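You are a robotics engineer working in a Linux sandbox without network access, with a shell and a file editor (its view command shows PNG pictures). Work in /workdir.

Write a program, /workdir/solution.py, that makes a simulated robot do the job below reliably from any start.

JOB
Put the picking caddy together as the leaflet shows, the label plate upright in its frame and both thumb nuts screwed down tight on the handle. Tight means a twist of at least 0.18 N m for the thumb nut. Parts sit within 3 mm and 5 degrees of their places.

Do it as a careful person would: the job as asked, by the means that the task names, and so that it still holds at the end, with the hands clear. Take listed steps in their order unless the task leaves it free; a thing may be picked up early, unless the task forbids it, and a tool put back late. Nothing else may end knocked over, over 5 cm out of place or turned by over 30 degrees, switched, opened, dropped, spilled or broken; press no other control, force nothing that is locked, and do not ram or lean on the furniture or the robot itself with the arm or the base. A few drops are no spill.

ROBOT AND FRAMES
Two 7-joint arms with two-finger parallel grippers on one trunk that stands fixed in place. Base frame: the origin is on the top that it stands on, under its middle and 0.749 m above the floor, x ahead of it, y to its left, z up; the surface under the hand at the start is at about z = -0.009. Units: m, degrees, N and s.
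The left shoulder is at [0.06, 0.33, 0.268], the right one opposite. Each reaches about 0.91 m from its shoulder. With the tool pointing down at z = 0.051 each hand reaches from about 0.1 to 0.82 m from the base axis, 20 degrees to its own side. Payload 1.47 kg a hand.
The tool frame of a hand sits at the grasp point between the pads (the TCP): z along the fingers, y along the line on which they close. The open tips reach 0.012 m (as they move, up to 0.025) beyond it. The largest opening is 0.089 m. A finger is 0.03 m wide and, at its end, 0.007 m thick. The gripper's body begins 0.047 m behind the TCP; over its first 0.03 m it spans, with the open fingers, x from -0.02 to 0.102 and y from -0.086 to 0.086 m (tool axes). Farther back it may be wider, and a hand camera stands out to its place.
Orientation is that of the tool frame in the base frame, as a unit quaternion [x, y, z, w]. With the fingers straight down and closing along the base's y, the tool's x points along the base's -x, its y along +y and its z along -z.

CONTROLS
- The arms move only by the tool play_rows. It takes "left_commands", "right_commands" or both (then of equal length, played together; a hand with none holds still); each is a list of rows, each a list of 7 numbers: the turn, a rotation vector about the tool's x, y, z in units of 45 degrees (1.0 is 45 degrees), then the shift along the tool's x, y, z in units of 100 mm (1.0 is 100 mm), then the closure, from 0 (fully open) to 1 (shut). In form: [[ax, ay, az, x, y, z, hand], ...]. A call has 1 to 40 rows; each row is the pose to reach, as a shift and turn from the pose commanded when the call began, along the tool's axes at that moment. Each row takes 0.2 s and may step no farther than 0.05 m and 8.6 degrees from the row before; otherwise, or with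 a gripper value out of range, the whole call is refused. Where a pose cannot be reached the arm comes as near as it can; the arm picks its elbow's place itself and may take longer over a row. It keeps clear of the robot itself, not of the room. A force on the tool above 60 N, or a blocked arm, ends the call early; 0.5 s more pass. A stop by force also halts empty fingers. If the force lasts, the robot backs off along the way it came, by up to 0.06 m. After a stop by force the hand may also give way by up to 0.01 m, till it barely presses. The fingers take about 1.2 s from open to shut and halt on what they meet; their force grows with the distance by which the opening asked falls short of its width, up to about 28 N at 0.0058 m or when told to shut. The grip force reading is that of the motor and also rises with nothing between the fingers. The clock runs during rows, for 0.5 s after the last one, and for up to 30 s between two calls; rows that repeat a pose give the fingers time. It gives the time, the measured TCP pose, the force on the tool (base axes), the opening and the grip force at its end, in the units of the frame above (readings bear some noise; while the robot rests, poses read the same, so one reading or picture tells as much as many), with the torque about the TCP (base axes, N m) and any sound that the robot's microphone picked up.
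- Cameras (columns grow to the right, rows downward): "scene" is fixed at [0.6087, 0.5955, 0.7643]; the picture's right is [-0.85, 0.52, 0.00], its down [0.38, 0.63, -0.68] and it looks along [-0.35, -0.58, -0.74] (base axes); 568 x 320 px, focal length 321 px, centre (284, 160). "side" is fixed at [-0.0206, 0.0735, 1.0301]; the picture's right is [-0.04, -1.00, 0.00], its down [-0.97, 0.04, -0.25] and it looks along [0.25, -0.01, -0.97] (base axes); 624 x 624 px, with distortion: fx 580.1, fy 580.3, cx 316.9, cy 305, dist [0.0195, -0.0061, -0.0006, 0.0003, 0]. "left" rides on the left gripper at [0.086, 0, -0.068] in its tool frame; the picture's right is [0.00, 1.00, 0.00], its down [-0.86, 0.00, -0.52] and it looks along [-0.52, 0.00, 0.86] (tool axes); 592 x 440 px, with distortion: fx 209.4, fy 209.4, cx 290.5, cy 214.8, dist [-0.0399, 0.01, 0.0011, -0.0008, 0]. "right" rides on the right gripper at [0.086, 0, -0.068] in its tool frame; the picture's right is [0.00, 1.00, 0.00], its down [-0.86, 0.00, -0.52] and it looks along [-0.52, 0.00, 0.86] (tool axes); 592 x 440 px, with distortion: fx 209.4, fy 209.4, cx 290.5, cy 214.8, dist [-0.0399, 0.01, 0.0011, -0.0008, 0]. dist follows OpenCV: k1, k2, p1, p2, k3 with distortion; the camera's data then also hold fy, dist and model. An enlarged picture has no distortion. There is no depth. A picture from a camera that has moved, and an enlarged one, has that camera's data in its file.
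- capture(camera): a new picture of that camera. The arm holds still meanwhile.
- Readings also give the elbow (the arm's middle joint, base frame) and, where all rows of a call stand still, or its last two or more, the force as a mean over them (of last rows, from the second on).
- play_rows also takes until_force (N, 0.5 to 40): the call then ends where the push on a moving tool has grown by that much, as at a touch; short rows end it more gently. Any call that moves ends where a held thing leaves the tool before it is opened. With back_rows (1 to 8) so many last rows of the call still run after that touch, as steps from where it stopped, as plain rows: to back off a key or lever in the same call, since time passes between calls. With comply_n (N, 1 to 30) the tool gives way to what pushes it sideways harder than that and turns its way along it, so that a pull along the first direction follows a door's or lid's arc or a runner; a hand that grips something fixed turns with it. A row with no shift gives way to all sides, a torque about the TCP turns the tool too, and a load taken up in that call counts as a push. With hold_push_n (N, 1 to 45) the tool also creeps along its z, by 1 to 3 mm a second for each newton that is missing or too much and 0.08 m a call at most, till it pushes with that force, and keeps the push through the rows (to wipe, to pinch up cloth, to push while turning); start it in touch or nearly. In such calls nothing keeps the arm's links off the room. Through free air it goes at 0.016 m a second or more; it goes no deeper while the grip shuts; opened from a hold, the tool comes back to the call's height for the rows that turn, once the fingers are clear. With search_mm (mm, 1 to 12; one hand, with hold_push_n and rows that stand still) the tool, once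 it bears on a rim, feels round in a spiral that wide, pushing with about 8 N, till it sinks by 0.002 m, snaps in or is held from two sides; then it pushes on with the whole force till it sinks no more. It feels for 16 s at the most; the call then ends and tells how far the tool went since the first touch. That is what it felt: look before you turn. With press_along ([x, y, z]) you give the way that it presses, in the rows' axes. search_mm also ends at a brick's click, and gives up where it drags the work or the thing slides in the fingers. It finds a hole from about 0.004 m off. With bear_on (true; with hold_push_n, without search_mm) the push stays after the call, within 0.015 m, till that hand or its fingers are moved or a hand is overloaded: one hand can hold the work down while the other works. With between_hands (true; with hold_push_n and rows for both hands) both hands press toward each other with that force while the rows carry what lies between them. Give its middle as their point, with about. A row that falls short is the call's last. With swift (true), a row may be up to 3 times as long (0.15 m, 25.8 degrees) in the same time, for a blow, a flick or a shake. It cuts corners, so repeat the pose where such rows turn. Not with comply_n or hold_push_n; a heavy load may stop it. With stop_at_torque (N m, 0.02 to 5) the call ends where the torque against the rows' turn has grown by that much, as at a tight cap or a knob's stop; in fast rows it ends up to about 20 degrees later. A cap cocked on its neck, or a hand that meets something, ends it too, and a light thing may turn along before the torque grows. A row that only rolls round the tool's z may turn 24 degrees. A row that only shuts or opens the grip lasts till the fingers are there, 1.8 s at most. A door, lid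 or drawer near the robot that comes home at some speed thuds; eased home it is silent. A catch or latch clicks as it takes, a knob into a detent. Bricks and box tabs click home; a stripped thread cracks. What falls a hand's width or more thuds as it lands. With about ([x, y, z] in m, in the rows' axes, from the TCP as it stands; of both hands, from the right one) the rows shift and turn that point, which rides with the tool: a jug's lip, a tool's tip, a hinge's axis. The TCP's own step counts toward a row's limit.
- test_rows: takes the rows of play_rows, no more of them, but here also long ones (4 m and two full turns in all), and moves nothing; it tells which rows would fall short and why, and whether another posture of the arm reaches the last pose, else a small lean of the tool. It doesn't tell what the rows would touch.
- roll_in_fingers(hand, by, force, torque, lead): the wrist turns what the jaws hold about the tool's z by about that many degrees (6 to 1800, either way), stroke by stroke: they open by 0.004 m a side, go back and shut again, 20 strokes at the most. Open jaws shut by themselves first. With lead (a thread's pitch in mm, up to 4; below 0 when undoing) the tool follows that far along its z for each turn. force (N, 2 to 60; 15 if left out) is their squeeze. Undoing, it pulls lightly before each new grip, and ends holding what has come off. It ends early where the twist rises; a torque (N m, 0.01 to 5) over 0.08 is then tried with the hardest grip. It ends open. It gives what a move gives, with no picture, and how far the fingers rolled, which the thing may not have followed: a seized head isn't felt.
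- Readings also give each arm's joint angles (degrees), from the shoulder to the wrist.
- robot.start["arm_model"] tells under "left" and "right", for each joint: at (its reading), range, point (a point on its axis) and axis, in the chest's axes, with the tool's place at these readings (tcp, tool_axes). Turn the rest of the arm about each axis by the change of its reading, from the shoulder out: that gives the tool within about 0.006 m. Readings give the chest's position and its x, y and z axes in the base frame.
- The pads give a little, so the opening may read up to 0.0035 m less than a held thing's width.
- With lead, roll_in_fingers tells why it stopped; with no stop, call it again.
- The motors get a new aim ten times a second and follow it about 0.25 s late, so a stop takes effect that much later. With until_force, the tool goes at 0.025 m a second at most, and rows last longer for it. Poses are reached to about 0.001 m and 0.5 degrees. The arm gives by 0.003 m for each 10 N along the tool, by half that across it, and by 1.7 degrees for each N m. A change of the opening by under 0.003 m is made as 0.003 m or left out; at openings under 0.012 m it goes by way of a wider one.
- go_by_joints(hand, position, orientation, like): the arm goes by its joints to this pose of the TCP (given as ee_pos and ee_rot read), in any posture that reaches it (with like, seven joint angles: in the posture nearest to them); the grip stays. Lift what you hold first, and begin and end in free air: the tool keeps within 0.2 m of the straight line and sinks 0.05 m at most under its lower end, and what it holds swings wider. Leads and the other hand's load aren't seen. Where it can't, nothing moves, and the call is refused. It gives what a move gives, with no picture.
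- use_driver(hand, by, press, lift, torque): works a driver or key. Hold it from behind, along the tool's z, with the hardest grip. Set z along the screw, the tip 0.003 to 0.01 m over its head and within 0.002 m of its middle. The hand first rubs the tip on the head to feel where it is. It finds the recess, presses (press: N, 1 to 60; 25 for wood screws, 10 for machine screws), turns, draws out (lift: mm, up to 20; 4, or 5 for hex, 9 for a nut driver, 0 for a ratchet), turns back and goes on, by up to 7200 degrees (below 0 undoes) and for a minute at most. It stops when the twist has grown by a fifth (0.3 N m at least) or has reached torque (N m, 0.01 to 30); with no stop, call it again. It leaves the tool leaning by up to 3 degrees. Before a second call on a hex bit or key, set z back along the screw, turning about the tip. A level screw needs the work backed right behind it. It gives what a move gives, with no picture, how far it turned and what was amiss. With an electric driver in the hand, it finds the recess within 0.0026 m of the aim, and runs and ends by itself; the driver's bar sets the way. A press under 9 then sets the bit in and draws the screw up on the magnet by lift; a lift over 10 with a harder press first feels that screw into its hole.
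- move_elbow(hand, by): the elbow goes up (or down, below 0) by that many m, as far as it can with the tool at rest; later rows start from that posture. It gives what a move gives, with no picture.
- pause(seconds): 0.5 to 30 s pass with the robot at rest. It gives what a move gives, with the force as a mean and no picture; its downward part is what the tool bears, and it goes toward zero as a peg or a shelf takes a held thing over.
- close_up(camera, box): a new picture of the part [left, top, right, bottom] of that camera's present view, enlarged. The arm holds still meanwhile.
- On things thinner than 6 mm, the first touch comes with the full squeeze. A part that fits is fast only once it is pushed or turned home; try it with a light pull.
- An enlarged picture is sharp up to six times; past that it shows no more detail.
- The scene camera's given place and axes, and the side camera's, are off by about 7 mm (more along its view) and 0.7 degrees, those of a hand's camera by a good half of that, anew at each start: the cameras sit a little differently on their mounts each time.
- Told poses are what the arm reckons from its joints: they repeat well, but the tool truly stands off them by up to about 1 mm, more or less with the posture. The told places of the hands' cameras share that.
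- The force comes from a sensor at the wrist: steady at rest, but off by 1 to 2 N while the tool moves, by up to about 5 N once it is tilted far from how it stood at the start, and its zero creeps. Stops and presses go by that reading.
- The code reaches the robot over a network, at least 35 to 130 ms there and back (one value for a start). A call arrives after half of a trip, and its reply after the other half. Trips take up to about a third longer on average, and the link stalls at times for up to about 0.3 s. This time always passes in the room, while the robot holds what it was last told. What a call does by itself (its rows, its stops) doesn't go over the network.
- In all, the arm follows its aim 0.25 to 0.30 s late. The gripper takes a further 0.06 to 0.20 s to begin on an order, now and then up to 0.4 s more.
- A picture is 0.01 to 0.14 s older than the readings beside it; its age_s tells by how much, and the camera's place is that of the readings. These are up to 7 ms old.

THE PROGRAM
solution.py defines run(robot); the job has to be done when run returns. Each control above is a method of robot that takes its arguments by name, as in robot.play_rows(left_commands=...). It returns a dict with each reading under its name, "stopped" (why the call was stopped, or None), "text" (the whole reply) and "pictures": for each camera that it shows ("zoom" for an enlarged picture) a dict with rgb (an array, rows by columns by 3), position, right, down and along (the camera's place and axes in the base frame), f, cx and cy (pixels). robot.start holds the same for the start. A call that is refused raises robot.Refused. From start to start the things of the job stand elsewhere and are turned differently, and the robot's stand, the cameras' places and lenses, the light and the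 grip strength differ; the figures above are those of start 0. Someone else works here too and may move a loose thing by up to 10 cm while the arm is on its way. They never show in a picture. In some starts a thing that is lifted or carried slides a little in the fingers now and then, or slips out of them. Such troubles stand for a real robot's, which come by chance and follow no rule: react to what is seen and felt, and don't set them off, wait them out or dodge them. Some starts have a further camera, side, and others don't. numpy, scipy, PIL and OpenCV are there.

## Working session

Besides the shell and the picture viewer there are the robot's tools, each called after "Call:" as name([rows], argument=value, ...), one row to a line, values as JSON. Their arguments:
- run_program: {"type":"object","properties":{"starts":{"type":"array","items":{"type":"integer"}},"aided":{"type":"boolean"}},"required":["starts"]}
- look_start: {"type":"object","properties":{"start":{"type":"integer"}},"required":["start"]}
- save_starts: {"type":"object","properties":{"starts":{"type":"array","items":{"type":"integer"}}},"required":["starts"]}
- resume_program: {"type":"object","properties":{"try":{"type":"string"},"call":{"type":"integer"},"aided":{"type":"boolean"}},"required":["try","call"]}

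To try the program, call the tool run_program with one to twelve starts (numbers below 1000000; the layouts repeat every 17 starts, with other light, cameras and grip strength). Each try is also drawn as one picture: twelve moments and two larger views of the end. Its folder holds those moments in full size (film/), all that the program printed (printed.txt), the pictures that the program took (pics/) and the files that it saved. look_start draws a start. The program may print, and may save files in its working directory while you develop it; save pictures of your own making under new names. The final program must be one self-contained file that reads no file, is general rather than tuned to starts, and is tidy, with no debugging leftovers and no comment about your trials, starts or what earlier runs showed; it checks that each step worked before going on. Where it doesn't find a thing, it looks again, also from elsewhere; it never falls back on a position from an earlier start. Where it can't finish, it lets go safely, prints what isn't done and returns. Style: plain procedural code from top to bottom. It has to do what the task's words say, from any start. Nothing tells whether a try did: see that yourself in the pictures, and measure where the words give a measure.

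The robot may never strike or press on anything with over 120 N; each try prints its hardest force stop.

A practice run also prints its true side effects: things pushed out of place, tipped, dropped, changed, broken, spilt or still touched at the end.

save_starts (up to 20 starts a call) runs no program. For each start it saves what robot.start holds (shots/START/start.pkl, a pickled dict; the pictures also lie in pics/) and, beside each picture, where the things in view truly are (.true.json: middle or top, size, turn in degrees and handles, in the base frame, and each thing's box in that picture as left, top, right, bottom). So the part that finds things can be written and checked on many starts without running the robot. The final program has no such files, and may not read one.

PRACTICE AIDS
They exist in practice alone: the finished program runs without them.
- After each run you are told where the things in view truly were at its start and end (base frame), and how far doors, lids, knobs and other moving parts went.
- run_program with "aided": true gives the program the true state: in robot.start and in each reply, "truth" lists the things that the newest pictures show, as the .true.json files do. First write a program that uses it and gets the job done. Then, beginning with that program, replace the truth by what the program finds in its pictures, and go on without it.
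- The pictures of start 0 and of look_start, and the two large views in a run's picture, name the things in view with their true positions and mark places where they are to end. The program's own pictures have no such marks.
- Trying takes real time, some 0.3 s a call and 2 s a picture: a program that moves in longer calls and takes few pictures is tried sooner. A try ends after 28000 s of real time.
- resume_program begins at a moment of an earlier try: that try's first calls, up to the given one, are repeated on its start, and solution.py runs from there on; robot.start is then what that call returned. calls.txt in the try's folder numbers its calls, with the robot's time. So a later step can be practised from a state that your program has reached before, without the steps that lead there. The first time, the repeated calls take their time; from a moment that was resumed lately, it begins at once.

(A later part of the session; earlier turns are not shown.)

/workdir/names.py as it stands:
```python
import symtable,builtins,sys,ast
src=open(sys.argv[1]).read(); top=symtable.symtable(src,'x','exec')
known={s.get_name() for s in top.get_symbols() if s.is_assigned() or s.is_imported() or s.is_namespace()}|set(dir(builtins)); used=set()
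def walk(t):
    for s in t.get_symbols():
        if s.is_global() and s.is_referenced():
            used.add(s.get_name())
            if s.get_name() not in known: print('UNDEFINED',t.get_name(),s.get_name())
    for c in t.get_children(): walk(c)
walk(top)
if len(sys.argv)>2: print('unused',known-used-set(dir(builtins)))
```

```bash
cd /workdir && ls -la . src runs | head -100 && wc -l src/* && cat build.sh
```

```text
.:
total 292
drwxr-xr-x  9 agent agent  4096 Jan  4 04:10 .
drwxr-xr-x 22 root  root   4096 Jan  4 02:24 ..
drwxr-xr-x  2 agent agent  4096 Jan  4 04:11 __pycache__
-rw-r--r--  1 agent agent  1094 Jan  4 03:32 a.txt
-rw-r--r--  1 agent agent  1211 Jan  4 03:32 b.txt
-rw-r--r--  1 agent agent   182 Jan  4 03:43 build.sh
-rw-r--r--  1 agent agent  5421 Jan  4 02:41 cal.py
-rw-r--r--  1 agent agent  4127 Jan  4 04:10 dev.py
-rw-r--r--  1 agent agent   500 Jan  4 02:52 fingers_old.py
-rw-r--r--  1 agent agent   293 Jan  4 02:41 fix11.pkl
-rw-r--r--  1 agent agent  5253 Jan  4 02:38 lib0.py
-rw-r--r--  1 agent agent  4350 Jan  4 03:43 mock.py
-rw-r--r--  1 agent agent   549 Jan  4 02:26 mont.py
-rw-r--r--  1 agent agent   566 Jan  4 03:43 names.py
-rw-r--r--  1 agent agent  1353 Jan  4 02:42 orth.py
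-rw-r--r--  1 agent agent   697 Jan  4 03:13 pc.py
drwxr-xr-x  2 agent agent  4096 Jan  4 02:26 pics
-rw-r--r--  1 agent agent 59093 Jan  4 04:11 prog.py
-rw-r--r--  1 agent agent  1308 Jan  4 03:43 rec.py
drwxr-xr-x 45 agent agent  4096 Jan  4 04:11 runs
drwxr-xr-x 19 agent agent  4096 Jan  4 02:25 shots
-rw-r--r--  1 agent agent 62030 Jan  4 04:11 solution.py
drwxr-xr-x  2 agent agent  4096 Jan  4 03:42 src
drwxr-xr-x  2 agent agent  4096 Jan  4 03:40 src_v1
drwxr-xr-x  3 agent agent  4096 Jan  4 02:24 start0
-rw-r--r--  1 agent agent   559 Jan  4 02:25 summ.py
-rw-r--r--  1 agent agent  1099 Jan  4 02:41 t1.py
-rw-r--r--  1 agent agent   813 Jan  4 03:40 t10.py
-rw-r--r--  1 agent agent   697 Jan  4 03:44 t11.py
-rw-r--r--  1 agent agent   585 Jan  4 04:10 t12.py
-rw-r--r--  1 agent agent  1359 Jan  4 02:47 t2.py
-rw-r--r--  1 agent agent   585 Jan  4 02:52 t3.py
-rw-r--r--  1 agent agent   908 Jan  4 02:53 t4.py
-rw-r--r--  1 agent agent  1033 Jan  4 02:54 t5.py
-rw-r--r--  1 agent agent   804 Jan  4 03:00 t6.py
-rw-r--r--  1 agent agent  1307 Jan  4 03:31 t7.py
-rw-r--r--  1 agent agent  3892 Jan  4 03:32 t8.py
-rw-r--r--  1 agent agent  1067 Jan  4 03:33 t9.py
-rw-r--r--  1 agent agent  1201 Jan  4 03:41 tab.py
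-rw-r--r--  1 agent agent  1649 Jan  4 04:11 x1.py

runs:
total 180
drwxr-xr-x 45 agent agent 4096 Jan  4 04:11 .
drwxr-xr-x  9 agent agent 4096 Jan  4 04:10 ..
drwxr-xr-x  4 agent agent 4096 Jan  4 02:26 002_start7
drwxr-xr-x  4 agent agent 4096 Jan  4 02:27 003_start0
drwxr-xr-x  4 agent agent 4096 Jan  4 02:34 004_start0
drwxr-xr-x  4 agent agent 4096 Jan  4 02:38 005_start0
drwxr-xr-x  4 agent agent 4096 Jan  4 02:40 006_start11
drwxr-xr-x  4 agent agent 4096 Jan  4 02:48 007_start2
drwxr-xr-x  4 agent agent 4096 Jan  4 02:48 008_start0
drwxr-xr-x  4 agent agent 4096 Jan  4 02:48 008_start1
drwxr-xr-x  4 agent agent 4096 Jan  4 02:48 008_start10
drwxr-xr-x  4 agent agent 4096 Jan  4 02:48 008_start12
drwxr-xr-x  4 agent agent 4096 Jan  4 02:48 008_start15
drwxr-xr-x  4 agent agent 4096 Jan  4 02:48 008_start3
drwxr-xr-x  4 agent agent 4096 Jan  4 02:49 008_start4
drwxr-xr-x  4 agent agent 4096 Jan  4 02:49 008_start5
drwxr-xr-x  4 agent agent 4096 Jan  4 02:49 008_start6
drwxr-xr-x  4 agent agent 4096 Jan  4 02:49 008_start7
drwxr-xr-x  4 agent agent 4096 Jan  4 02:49 008_start8
drwxr-xr-x  4 agent agent 4096 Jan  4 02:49 008_start9
drwxr-xr-x  4 agent agent 4096 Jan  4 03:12 009_start2
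drwxr-xr-x  4 agent agent 4096 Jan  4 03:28 011_start0
drwxr-xr-x  4 agent agent 4096 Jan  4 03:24 011_start1
drwxr-xr-x  4 agent agent 4096 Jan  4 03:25 011_start11
drwxr-xr-x  4 agent agent 4096 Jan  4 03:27 011_start12
drwxr-xr-x  4 agent agent 4096 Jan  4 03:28 011_start15
drwxr-xr-x  4 agent agent 4096 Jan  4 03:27 011_start2
drwxr-xr-x  4 agent agent 4096 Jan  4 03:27 011_start3
drwxr-xr-x  4 agent agent 4096 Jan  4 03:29 011_start4
drwxr-xr-x  4 agent agent 4096 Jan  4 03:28 011_start5
drwxr-xr-x  4 agent agent 4096 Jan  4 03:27 011_start6
drwxr-xr-x  4 agent agent 4096 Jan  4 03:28 011_start7
drwxr-xr-x  4 agent agent 4096 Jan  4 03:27 011_start9
drwxr-xr-x  4 agent agent 4096 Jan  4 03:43 013_start0
drwxr-xr-x  4 agent agent 4096 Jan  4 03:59 014_start0
drwxr-xr-x  4 agent agent 4096 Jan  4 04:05 014_start13
drwxr-xr-x  4 agent agent 4096 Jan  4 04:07 014_start14
drwxr-xr-x  4 agent agent 4096 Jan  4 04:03 014_start15
drwxr-xr-x  4 agent agent 4096 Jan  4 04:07 014_start16
drwxr-xr-x  4 agent agent 4096 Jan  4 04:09 014_start3
drwxr-xr-x  4 agent agent 4096 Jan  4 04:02 014_start5
drwxr-xr-x  4 agent agent 4096 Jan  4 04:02 014_start6
drwxr-xr-x  4 agent agent 4096 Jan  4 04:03 014_start8
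drwxr-xr-x  4 agent agent 4096 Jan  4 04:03 014_start9
drwxr-xr-x  4 agent agent 4096 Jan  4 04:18 015_start9

src:
total 84
drwxr-xr-x 2 agent agent  4096 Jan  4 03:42 .
drwxr-xr-x 9 agent agent  4096 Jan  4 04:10 ..
-rw-r--r-- 1 agent agent  1633 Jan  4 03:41 10_base.py
-rw-r--r-- 1 agent agent  8885 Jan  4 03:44 20_shapes.py
-rw-r--r-- 1 agent agent 10718 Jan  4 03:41 25_vision.py
-rw-r--r-- 1 agent agent  4082 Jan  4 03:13 27_find.py
-rw-r--r-- 1 agent agent  4561 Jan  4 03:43 30_motion.py
   64 src/10_base.py
  156 src/20_shapes.py
  194 src/25_vision.py
   75 src/27_find.py
  102 src/30_motion.py
  237 src/40_plan.py
  147 src/50_look.py
  173 src/90_run.py
 1148 total
cd /workdir; cat src/*.py > prog.py; cat prog.py $1 rec.py > solution.py; printf '\ndef note(*a): pass\n' >> prog.py; python3 -m py_compile solution.py; python3 names.py solution.py
```

```bash
cd /workdir && cat src/10_base.py src/20_shapes.py src/25_vision.py
```

```text
"""Put the picking caddy together: partition, dividers, label, handle, thumb nuts."""
from itertools import islice, product
from types import SimpleNamespace

import cv2
import numpy as np
from scipy.optimize import least_squares
from scipy.spatial.transform import Rotation

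MM = 0.001
HANDS = ("left", "right")
OTHER = {"left": "right", "right": "left"}
SIDE = {"left": 1, "right": -1}
SHOULDER = {"left": np.array([0.06, 0.33]), "right": np.array([0.06, -0.33])}
WIDEST = 0.0888


class Setback(Exception):
    """A step did not come out as it should."""


# ---------------------------------------------------------------- poses (4 x 4 matrices)

def shift(x=0.0, y=0.0, z=0.0):
    pose = np.eye(4)
    pose[:3, 3] = x, y, z
    return pose


def turn(x=0.0, y=0.0, z=0.0):
    """The pose for a rotation vector in degrees."""
    pose = np.eye(4)
    pose[:3, :3] = Rotation.from_rotvec([x, y, z], degrees=True).as_matrix()
    return pose


def twist(pose):
    """The rotation vector of a pose, in degrees."""
    return Rotation.from_matrix(pose[:3, :3]).as_rotvec(degrees=True)


def inv(pose):
    return np.linalg.inv(pose)


def placed(pose, points):
    return np.asarray(points) @ pose[:3, :3].T + pose[:3, 3]


def heading(pose):
    return np.degrees(np.arctan2(pose[1, 0], pose[0, 0]))


def apart(a, b):
    """Distance and angle between two poses."""
    return np.linalg.norm(a[:3, 3] - b[:3, 3]), np.linalg.norm(twist(inv(a) @ b))


def unit(vectors):
    return vectors / (np.linalg.norm(vectors, axis=-1, keepdims=True) + 1e-12)


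DOWN = turn(y=180)
MOUNT = shift(0.087, 0, -0.068) @ turn(y=-31) @ turn(z=90)


# ---------------------------------------------------------------- shapes (entered in mm)
# An edge sample is a row of: point, direction, the normals of its two faces, and a radius
# (for the outline of a round bar about that line). A box is a pose and three half sizes.

X, Y, Z = np.eye(3)


def line(a, b, face=Z, other_face=None, gap=4.0, radius=0.0):
    a, b = np.array(a, float), np.array(b, float)
    count = max(3, round(np.linalg.norm(b - a) / gap))
    faces = np.r_[face, face if other_face is None else other_face]
    return np.array([np.r_[(a + (b - a) * k / (count + 1)) * MM, unit(b - a), faces, radius * MM]
                     for k in range(1, count + 1)])


def ring(x, y, z, radius, count=16, lobes=0.0):
    angle = np.arange(count) * 2 * np.pi / count + np.array([[0], [1e-3]])
    reach = radius + lobes * np.cos(8 * angle)
    here, ahead = np.stack([x + reach * np.cos(angle), y + reach * np.sin(angle), z + 0 * angle], -1)
    return np.c_[here * MM, unit(ahead - here), np.tile(np.r_[Z, Z, 0], (count, 1))]


def bar(a, b, radius, gap=6.0):
    return np.vstack([line(a, b, Z, -Z, gap, side * radius) for side in (-1, 1)])


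def slab(corners, thickness, face, gap=4.0):
    """The edges of a flat piece, whose corners run anticlockwise round the normal of its face."""
    corners, edges = np.array(corners, float), []
    for a, b, side in ((corners[k - 1], corners[k], side) for k in range(len(corners)) for side in (face, -face)):
        edges.append(line(a + side * thickness / 2, b + side * thickness / 2, side, unit(np.cross(b - a, face)), gap))
    return np.vstack(edges)


def box(x0, x1, y0, y1, z0, z1):
    low, high = np.array([x0, y0, z0]) * MM, np.array([x1, y1, z1]) * MM
    return shift(*(low + high) / 2), np.abs(high - low) / 2


def moved(pose, boxes):
    return [(pose @ centre, half) for centre, half in boxes]


def tub_edges():
    edges = []
    for s in (-1, 1):
        edges += [line((s * 79.9, -118, 69.1), (s * 79.9, 118, 69.1), -s * X, gap=8),
                  line((s * 77.1, -118, 69.2), (s * 77.1, 118, 69.2), s * X, gap=8),
                  line((-73, s * 124.9, 69.1), (73, s * 124.9, 69.1), -s * Y, gap=8),
                  line((-12, s * 99.3, 71.5), (12, s * 99.3, 71.5)), ring(0, s * 110, 89.8, 2.0, 12)]
        for e in (-1, 1):
            edges += [line((e * 11.8, s * 99, 71.5), (e * 11.8, s * 120, 71.5)),
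                      line((e * 14, s * 122.2, 69.2), (e * 73, s * 122.2, 69.2), s * Y, gap=8)]
    return np.vstack(edges)


def handle_edges():
    corners = [(-123.8, -12.85, 3), (123.8, -12.85, 3), (123.8, 12.85, 3), (-123.8, 12.85, 3)]
    edges = [slab(corners, 6, Z, 10), bar((-36, 0, 56), (36, 0, 56), 8)]
    for s in (-1, 1):
        edges += [ring(s * 110, 0, 6, 3.75), bar((s * 57, 0, 8), (s * 53.5, 0, 40), 7.5)]
    return np.vstack(edges)


def leaflet_edges():
    corners = [(-210, -96, 3), (210, -96, 3), (210, 43, 264), (-210, 43, 264)]
    return np.vstack([line(corners[k - 1], corners[k], Z, -Z, 15) for k in range(4)])


def tip_reach(opening):
    """How far the finger tips stand beyond the TCP, in m."""
    return np.sqrt(0.055 ** 2 - (opening / 2 - 0.010) ** 2) - 0.030


def hand_boxes(opening):
    """The fingers and the body of a hand, and last its camera and the stalk of that."""
    y, tip, boxes = opening / 2 / MM, tip_reach(opening) / MM, []
    for s in (-1, 1):
        boxes += [box(-15, 15, s * y, s * (y + 6.5), tip - 45, tip),
                  box(-10, 10, s * y, s * (y + 13), tip - 45, tip - 12),
                  box(-14, 14, s * y, s * (y + 18), tip - 62, tip - 38),
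                  box(-14, 14, s * (y + 5), s * (y + 31), tip - 75, tip - 48),
                  box(-14, 14, s * (y + 20), s * (52 + 0.78 * y), tip - 88, tip - 58)]
    return boxes + [box(-22, 26, -52, 52, -80, -43), box(-57, 38, -52, 52, -175, -79),
                    box(-50, 50, -50, 50, -290, -175), box(72, 110, -14, 14, -97, -61), box(35, 85, -6, 6, -125, -88)]


def hold(anchor, width, gap, bite, cost=0.0):
    """A place for the fingers, which close along the anchor's y and reach the bite beyond it along its z."""
    return SimpleNamespace(anchor=anchor, width=width * MM, opening=(width + gap) * MM, bite=bite * MM, cost=cost)


def plate_shape(length, thickness, height, colour, bite, entry, rib=0):
    x, y, middle, holds = length / 2, thickness / 2, shift(z=height / 2 * MM), []
    corners = [(5 - x, 0, 0), (x - 5, 0, 0), (x, 0, 5), (x, 0, height), (-x, 0, height), (-x, 0, 5)]
    for angle, side in product((0, 90, 180, 270), (0, -1, 1)):
        span, depth = (height, length) if angle % 180 else (length, height)
        spot = middle @ turn(y=angle) @ shift(side * min(span / 2 - 19, 45) * MM)
        holds.append(hold(spot @ shift(z=depth / 2 * MM) @ DOWN, thickness, 15, 14 if angle else bite, 3 * abs(side)))
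        if depth < 78:
            holds.append(hold(spot @ turn(x=90 if angle < 180 else -90), depth, 12, y + rib + 0.7, 1 + abs(side)))
    return SimpleNamespace(
        edges=slab(corners, thickness, -Y), holds=holds, entry=entry * MM, slack=16 * MM,
        boxes=[box(-x, x, -y, y, 0, height)] + [box(s * 38, s * 46, -y - rib, y + rib, 0, height) for s in (-1, 1) if rib],
        level=height * MM, foot=5 * MM, period=180, colour=colour,
        spots=np.array(list(product(np.linspace(-0.42, 0.42, 7) * length, [0], [height - 2, height - 5]))) * MM)


# Level is the height at which a thing is sought and foot that of its stand. Entry is the height over
# its seat at which it meets its guides, and slack the height under which it counts as entered.
SHAPES = {
    "tub": SimpleNamespace(
        edges=tub_edges(), level=70 * MM, foot=0, period=180, colour="green",
        boxes=[box(-80, 80, -125, 125, 0, 2), box(-80, -77, -125, 125, 0, 69), box(77, 80, -125, 125, 0, 69),
               box(-80, 80, -125, -122, 0, 69), box(-80, 80, 122, 125, 0, 69), box(-87, -80, -35, 35, 30, 64),
               box(-12, 12, -122, -99, 0, 71), box(-12, 12, 99, 122, 0, 71), box(-3, 3, -113, -107, 71, 90),
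               box(-3, 3, 107, 113, 71, 90), box(-94, -81, -95, 95, 0, 20), box(81, 94, -95, 95, 0, 20),
               box(-46, 46, -140, -126, 0, 20), box(-46, 46, 126, 140, 0, 20)]
        + [box(s * 73, s * 77, e * 38, e * 46, 0, 66) for s, e in product((-1, 1), (-1, 1))],
        spots=np.array(list(product([-77, 77], range(-110, 111, 44), [62]))
                       + list(product(range(-66, 67, 44), [-122, 122], [62]))) * MM),
    "leaflet": SimpleNamespace(
        edges=leaflet_edges(), level=3 * MM, foot=0, period=360, colour="light",
        boxes=moved(shift(0, -0.096, 0) @ turn(x=62), [box(-210, 210, 0, 300, -4, 3)])
        + [box(-150, 150, -20, 96, 0, 140)],
        spots=np.array([(x, -96 + 139 * k, 3 + 261 * k) for x in range(-200, 201, 80) for k in (0.07, 0.5, 0.97)]) * MM),
    "partition": plate_shape(196, 4, 67, "dark", 24, 67, rib=5),
    "divider": plate_shape(74, 3, 64, "light", 22, 67),
    "label": plate_shape(61, 3, 50, "yellow", 12, 35),
    "handle": SimpleNamespace(
        edges=handle_edges(), level=6 * MM, foot=0, period=180, colour="orange", entry=18 * MM, slack=2.5 * MM,
        holds=[hold(shift(z=64 * MM) @ DOWN, 16, 20, 22)]
        + [hold(shift(s * 55 * MM, 0, 27 * MM) @ turn(x=e * 90) @ turn(z=90) @ shift(z=-8 * MM), 15, 16, 16, 1)
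           for s, e in product((-1, 1), (-1, 1))],
        boxes=[box(-124, 124, -13, 13, 0, 6), box(-56, 56, -8, 8, 48, 64), box(-64, -48, -8, 8, 4, 50),
               box(48, 64, -8, 8, 4, 50)],
        spots=np.array(list(product((-119, -98, -80, 80, 98, 119), (-6, 6), [6])) + [(-25, 0, 56), (25, 0, 56)]) * MM),
    "nut": SimpleNamespace(
        edges=np.vstack([ring(0, 0, 14.5, 13.5, 48, 1.0), ring(0, 0, 15.7, 5.8, 28), ring(0, 0, 15.7, 3.2, 20)]),
        level=15 * MM, foot=0, period=45, colour="dark", entry=12 * MM, slack=9 * MM,
        holds=[hold(shift(z=16 * MM) @ turn(z=yaw) @ DOWN, 27, 13, 13) for yaw in np.arange(22.5, 180, 45)],
        boxes=[box(-13, 13, -13, 13, 0, 14)], spots=ring(0, 0, 15, 9.5, 12)[:, :3]),
}

# The camera pole, and the arms' round columns with their flanges.
STAND = [box(-45, 45, -45, 45, 0, 70), box(-90, 90, -30, 30, 70, 120), box(-20, 20, -20, 20, 120, 900)] + [
    (shift(*SHOULDER[hand], height / 2) @ turn(z=yaw), np.array([radius, 0.4 * radius, height / 2]))
    for hand, yaw, (radius, height) in product(HANDS, (0, 45, 90, 135), [(0.046, 0.3), (0.057, 0.008)])]

# Where the parts belong, in the tub's frame, in the leaflet's order.
SEATS = ([("partition", shift(z=4 * MM) @ turn(z=90))]
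         + [("divider", shift(x * MM, y * MM, 4 * MM)) for y, x in product((-42, 42), (39.7, -39.7))]
         + [("label", shift(-82.8 * MM, 0, 34 * MM) @ turn(z=90)), ("handle", shift(z=72 * MM) @ turn(z=90))]
         + [("nut", shift(0, y * MM, 78 * MM)) for y in (-110, 110)])


# ---------------------------------------------------------------- cameras

def distort(points, dist):
    x, y = points[..., 0], points[..., 1]
    r2 = np.minimum(x * x + y * y, 6)
    gain = 1 + r2 * (dist[0] + r2 * (dist[1] + r2 * dist[4]))
    return np.stack([x * gain + 2 * dist[2] * x * y + dist[3] * (r2 + 2 * x * x),
                     y * gain + 2 * dist[3] * x * y + dist[2] * (r2 + 2 * y * y)], -1)


def project(view, points):
    local = (points - view.pose[:3, 3]) @ view.pose[:3, :3]
    flat = np.where(local[..., 2:] > 0.01, local[..., :2] / np.maximum(local[..., 2:], 0.01), 9)
    return distort(np.clip(flat, -9, 9), view.dist) * view.focal + view.centre


def make_view(picture, hand_pose, opening, correction):
    pose = shift(*picture["position"])
    axes = np.column_stack([picture["right"], picture["down"], picture["along"]])
    pose[:3, :3] = Rotation.from_matrix(axes).as_matrix()
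    return SimpleNamespace(
        rgb=picture["rgb"], pose=pose @ correction, tool=hand_pose, opening=opening,
        image=cv2.GaussianBlur(picture["rgb"].astype(np.float32), (0, 0), 0.7),
        focal=np.array([picture["f"], picture.get("fy", picture["f"])]),
        centre=np.array([picture["cx"], picture["cy"]]) - 0.5, dist=picture.get("dist", np.zeros(5)))


def sample(image, pixels):
    grid = pixels.reshape(len(pixels), -1, 2).astype(np.float32)
    values = cv2.remap(image, grid, None, cv2.INTER_LINEAR, borderMode=cv2.BORDER_REPLICATE)
    return values.reshape(pixels.shape[:-1] + image.shape[2:])


def in_sight(view, points, boxes=(), margin=1 * MM):
    """Which points lie in the picture, hidden neither by the hand nor by one of the boxes."""
    pixels = project(view, points)
    seen = np.all((pixels > 3) & (pixels < np.array(view.rgb.shape[1::-1]) - 4), -1)
    own = [(centre, half + margin) for centre, half in moved(view.tool, hand_boxes(view.opening)[:-2])]
    rays, clear = points[seen] - view.pose[:3, 3], True
    for centre, half in own + list(boxes):
        eye = placed(inv(centre), view.pose[:3, 3])[:, None]
        step = 1 / (centre[:3, :3].T @ rays.T + 1e-12)
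        slack = np.abs(step) * half[:, None]
        enter, leave = (-eye * step - slack).max(0), (-eye * step + slack).min(0)
        clear = clear & ((enter > leave) | (enter > 0.99) | (leave < 0))
    seen[seen] = clear
    return seen


# ---------------------------------------------------------------- fitting shapes to pictures

def outline(view, edges, pose, boxes=()):
    """The edge samples that a view shows: their numbers, points, pixels and normals in the picture."""
    points = placed(pose, edges[:, :3])
    along, face, other_face = (edges[:, k:k + 3] @ pose[:3, :3].T for k in (3, 6, 9))
    sight = unit(view.pose[:3, 3] - points)
    points = points + edges[:, 12:] * unit(np.cross(along, sight))
    facing = np.maximum((face * sight).sum(1), (other_face * sight).sum(1)) > 0.01
    index = np.flatnonzero(facing & (np.abs((along * sight).sum(1)) < 0.985) & in_sight(view, points, boxes))
    pixels = project(view, points[index])
    ahead = unit(project(view, points[index] + 1e-4 * along[index]) - pixels)
    return index, points[index], pixels, ahead[:, ::-1] * [-1, 1]


def nearest_steps(view, pixels, normals, reach):
    """The strongest step in colour within reach of each pixel, along its normal: offset, and strength from 0 to 1."""
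    offsets = np.arange(-int(reach.max()) - 3, int(reach.max()) + 4.0)
    grid = (pixels[:, None, None] + offsets[:, None, None] * normals[:, None, None]
            + np.arange(-2.0, 3)[:, None] * (normals[:, ::-1] * [-1, 1])[:, None, None])
    colour = sample(view.image, grid).mean(2)
    step = np.linalg.norm(colour[:, 2:] - colour[:, :-2], axis=-1)
    before, here, after, offsets = step[:, :-2], step[:, 1:-1], step[:, 2:], offsets[2:-2]
    where = offsets + 0.5 * (after - before) / np.maximum(2 * here - before - after, 1e-6)
    strength = here ** 2 / (here ** 2 + (6 + 0.08 * colour[:, 2:-2].mean(-1)) ** 2)
    strength *= (here >= before) & (here > after) & (np.abs(where) <= reach[:, None])
    best = np.argmax(strength * here ** 0.3 * np.exp(-(offsets / reach[:, None]) ** 2), 1)[:, None]
    strength = np.take_along_axis(strength, best, 1)[:, 0]
    return np.where(strength > 0, np.take_along_axis(where, best, 1)[:, 0], 0), strength


def nudged(pose, change):
    """The pose shifted (m) and turned (radians) in its own axes."""
    return pose @ shift(*change[:3]) @ turn(*np.degrees(change[3:]))


def leeway(x=0.0, y=0.0, z=0.0, about_x=0.0, about_y=0.0, about_z=0.0):
    """How far a pose may be off in its own axes, given in mm and degrees."""
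    return np.r_[np.array([x, y, z]) * MM, np.radians([about_x, about_y, about_z])] + 1e-7


def fit(edges, pose, views, play, boxes=(), reaches=(3.0, 2.0, 1.2, 0.7, 0.5), pivot=np.eye(4)):
    """Draw a shape's edges onto those in the views, within a play in the axes of a pivot on the shape.

    Gives the pose and the share of the outline that is there."""
    start, total, support = pose @ pivot, np.zeros(6), 0.0
    for reach in reaches:
        slopes, misses, weights, scales = [], [], [], []
        for view in views:
            _, points, pixels, normals = outline(view, edges, pose, boxes)
            if len(points) == 0:
                continue
            depth = (points - view.pose[:3, 3]) @ view.pose[:3, 2]
            span = np.maximum(reach * MM * view.focal[0] / depth, 1.2 + reach)
            miss, strength = nearest_steps(view, pixels, normals, span)
            slope = np.stack([((project(view, points + 1e-5 * axis) - pixels) * normals).sum(1) * 1e5
                              for axis in (pose @ pivot)[:3, :3].T], 1)
            slopes.append(np.c_[slope, np.cross(placed(inv(pose @ pivot), points), slope)])
            misses.append(miss)
            weights.append(strength)
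            scales.append(span / 2)
        if not slopes:
            return pose, 0.0
        slope, miss, strength, scale = (np.concatenate(part) for part in (slopes, misses, weights, scales))
        change = np.zeros(6)
        for slack in (2.0, 1.0, 0.7):
            weight = strength / (1 + ((miss - slope @ change) / (slack * scale)) ** 2) / scale
            normal = slope.T @ (slope * weight[:, None]) + np.diag(play ** -2.0)
            change = np.linalg.solve(normal, slope.T @ (weight * miss) - total / play ** 2)
        total += change
        pose = nudged(start, total) @ inv(pivot)
        support = (strength * np.exp(-((miss - slope @ change) / scale) ** 2)).sum() / (len(miss) + 5)
    return pose, support


# ---------------------------------------------------------------- calibrating a hand camera

def dome_rays(pixels):
    """The directions that the pixels of a stereographic picture of the lower half space stand for."""
    flat = (pixels - 500) / 460
    square = (flat ** 2).sum(-1, keepdims=True)
    return np.concatenate([2 * flat, square - 1], -1) / (1 + square)


def dome_picture(view):
    """A view turned to the base's axes, as local contrast, and the mask of what it shows."""
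    rays = dome_rays(np.stack(np.meshgrid(np.arange(1000.0), np.arange(1000.0)), -1)) + view.pose[:3, 3]
    grey = sample(np.log(view.image.mean(2) + 20), project(view, rays))
    grey = cv2.GaussianBlur(grey, (0, 0), 0.7) - cv2.GaussianBlur(grey, (0, 0), 4)
    grey /= np.sqrt(cv2.GaussianBlur(grey * grey, (0, 0), 8) + 0.03 ** 2)
    mask = cv2.resize(in_sight(view, rays[2::5, 2::5], margin=6 * MM).astype(np.uint8), (1000, 1000))
    return np.clip(128 + 45 * grey, 0, 255).astype(np.uint8), cv2.erode(mask, np.ones((19, 19)))


def common_marks(views):
    """Marks followed through several views: their rays in each camera's axes, and where each is seen."""
    images, masks = zip(*(dome_picture(view) for view in views))
    tracks = []
    for i, view in enumerate(views):
        marks = cv2.goodFeaturesToTrack(images[i], 150, 0.05, 10, mask=masks[i], blockSize=7)[:, 0]
        rays = dome_rays(marks.astype(float))
        guess = view.pose[:3, 3] + rays * view.pose[2, 3] / np.maximum(-rays[:, 2:], 0.4)
        track = np.full((len(marks), len(views), 2), np.nan)
        for j, other in enumerate(views):
            ray = unit(guess - other.pose[:3, 3])
            start = (500 + 460 * ray[:, :2] / (1 - ray[:, 2:])).astype(np.float32)
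            found, ok, _ = cv2.calcOpticalFlowPyrLK(images[i], images[j], marks, start, winSize=(13, 13),
                                                    maxLevel=2, flags=cv2.OPTFLOW_USE_INITIAL_FLOW)
            for k in np.flatnonzero(ok[:, 0] & sample(masks[j], found) & (np.abs(found - 500).max(1) < 490)):
                patches = cv2.getRectSubPix(images[i], (15, 15), marks[k]), cv2.getRectSubPix(images[j], (15, 15), found[k])
                if cv2.matchTemplate(*patches, cv2.TM_CCOEFF_NORMED)[0, 0] > 0.85:
                    track[k, j] = found[k]
        tracks.append(track)
    tracks = np.concatenate(tracks)
    tracks = tracks[np.isfinite(tracks[..., 0]).sum(1) >= 3]
    axes = np.array([view.pose[:3, :3] for view in views])
    return np.einsum("mvi,vij->mvj", dome_rays(np.nan_to_num(tracks)), axes), np.isfinite(tracks[..., 0])


def calibrate(views):
    """The correction to a hand camera's place that makes its views agree."""
    rays, seen = common_marks(views)
    poses = np.array([view.pose for view in views])
    prior = np.r_[leeway(5, 5, 8, 0.6, 0.6, 0.6), np.tile(leeway(0.2, 0.2, 0.2, 0.02, 0.02, 0.02), len(views))]

    def intersect(errors):
        errors = errors[:6] + errors[6:].reshape(-1, 6)
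        eyes = poses[:, :3, 3] + np.einsum("vij,vj->vi", poses[:, :3, :3], errors[:, :3])
        axes = poses[:, :3, :3] @ Rotation.from_rotvec(errors[:, 3:]).as_matrix()
        sight = np.einsum("vij,mvj->mvi", axes, rays) * seen[..., None]
        spread = np.eye(3) * (seen.sum(1) + 1e-9)[:, None, None] - sight.transpose(0, 2, 1) @ sight
        pull = seen @ eyes - (sight * (sight * eyes).sum(-1, keepdims=True)).sum(1)
        marks = np.linalg.solve(spread, pull[..., None]).transpose(0, 2, 1)
        return marks[:, 0], (unit(marks - eyes) - sight) * seen[..., None] * views[0].focal[0]

    errors = np.zeros(len(prior))
    for limit in (8, 3, 1.2, 0.7):
        good = np.linalg.norm(intersect(errors)[1], axis=-1).max(1) < limit
        rays, seen = rays[good], seen[good]
        errors = least_squares(lambda e: np.r_[2 * intersect(e)[1][seen].ravel(), e / prior], errors,
                               x_scale=prior, loss="soft_l1", max_nfev=6).x
    print("marks", len(seen), (errors[:3] * 1e3).round(1), np.degrees(errors[3:6]).round(2))  # DEBUG
    return nudged(np.eye(4), errors[:6])
```

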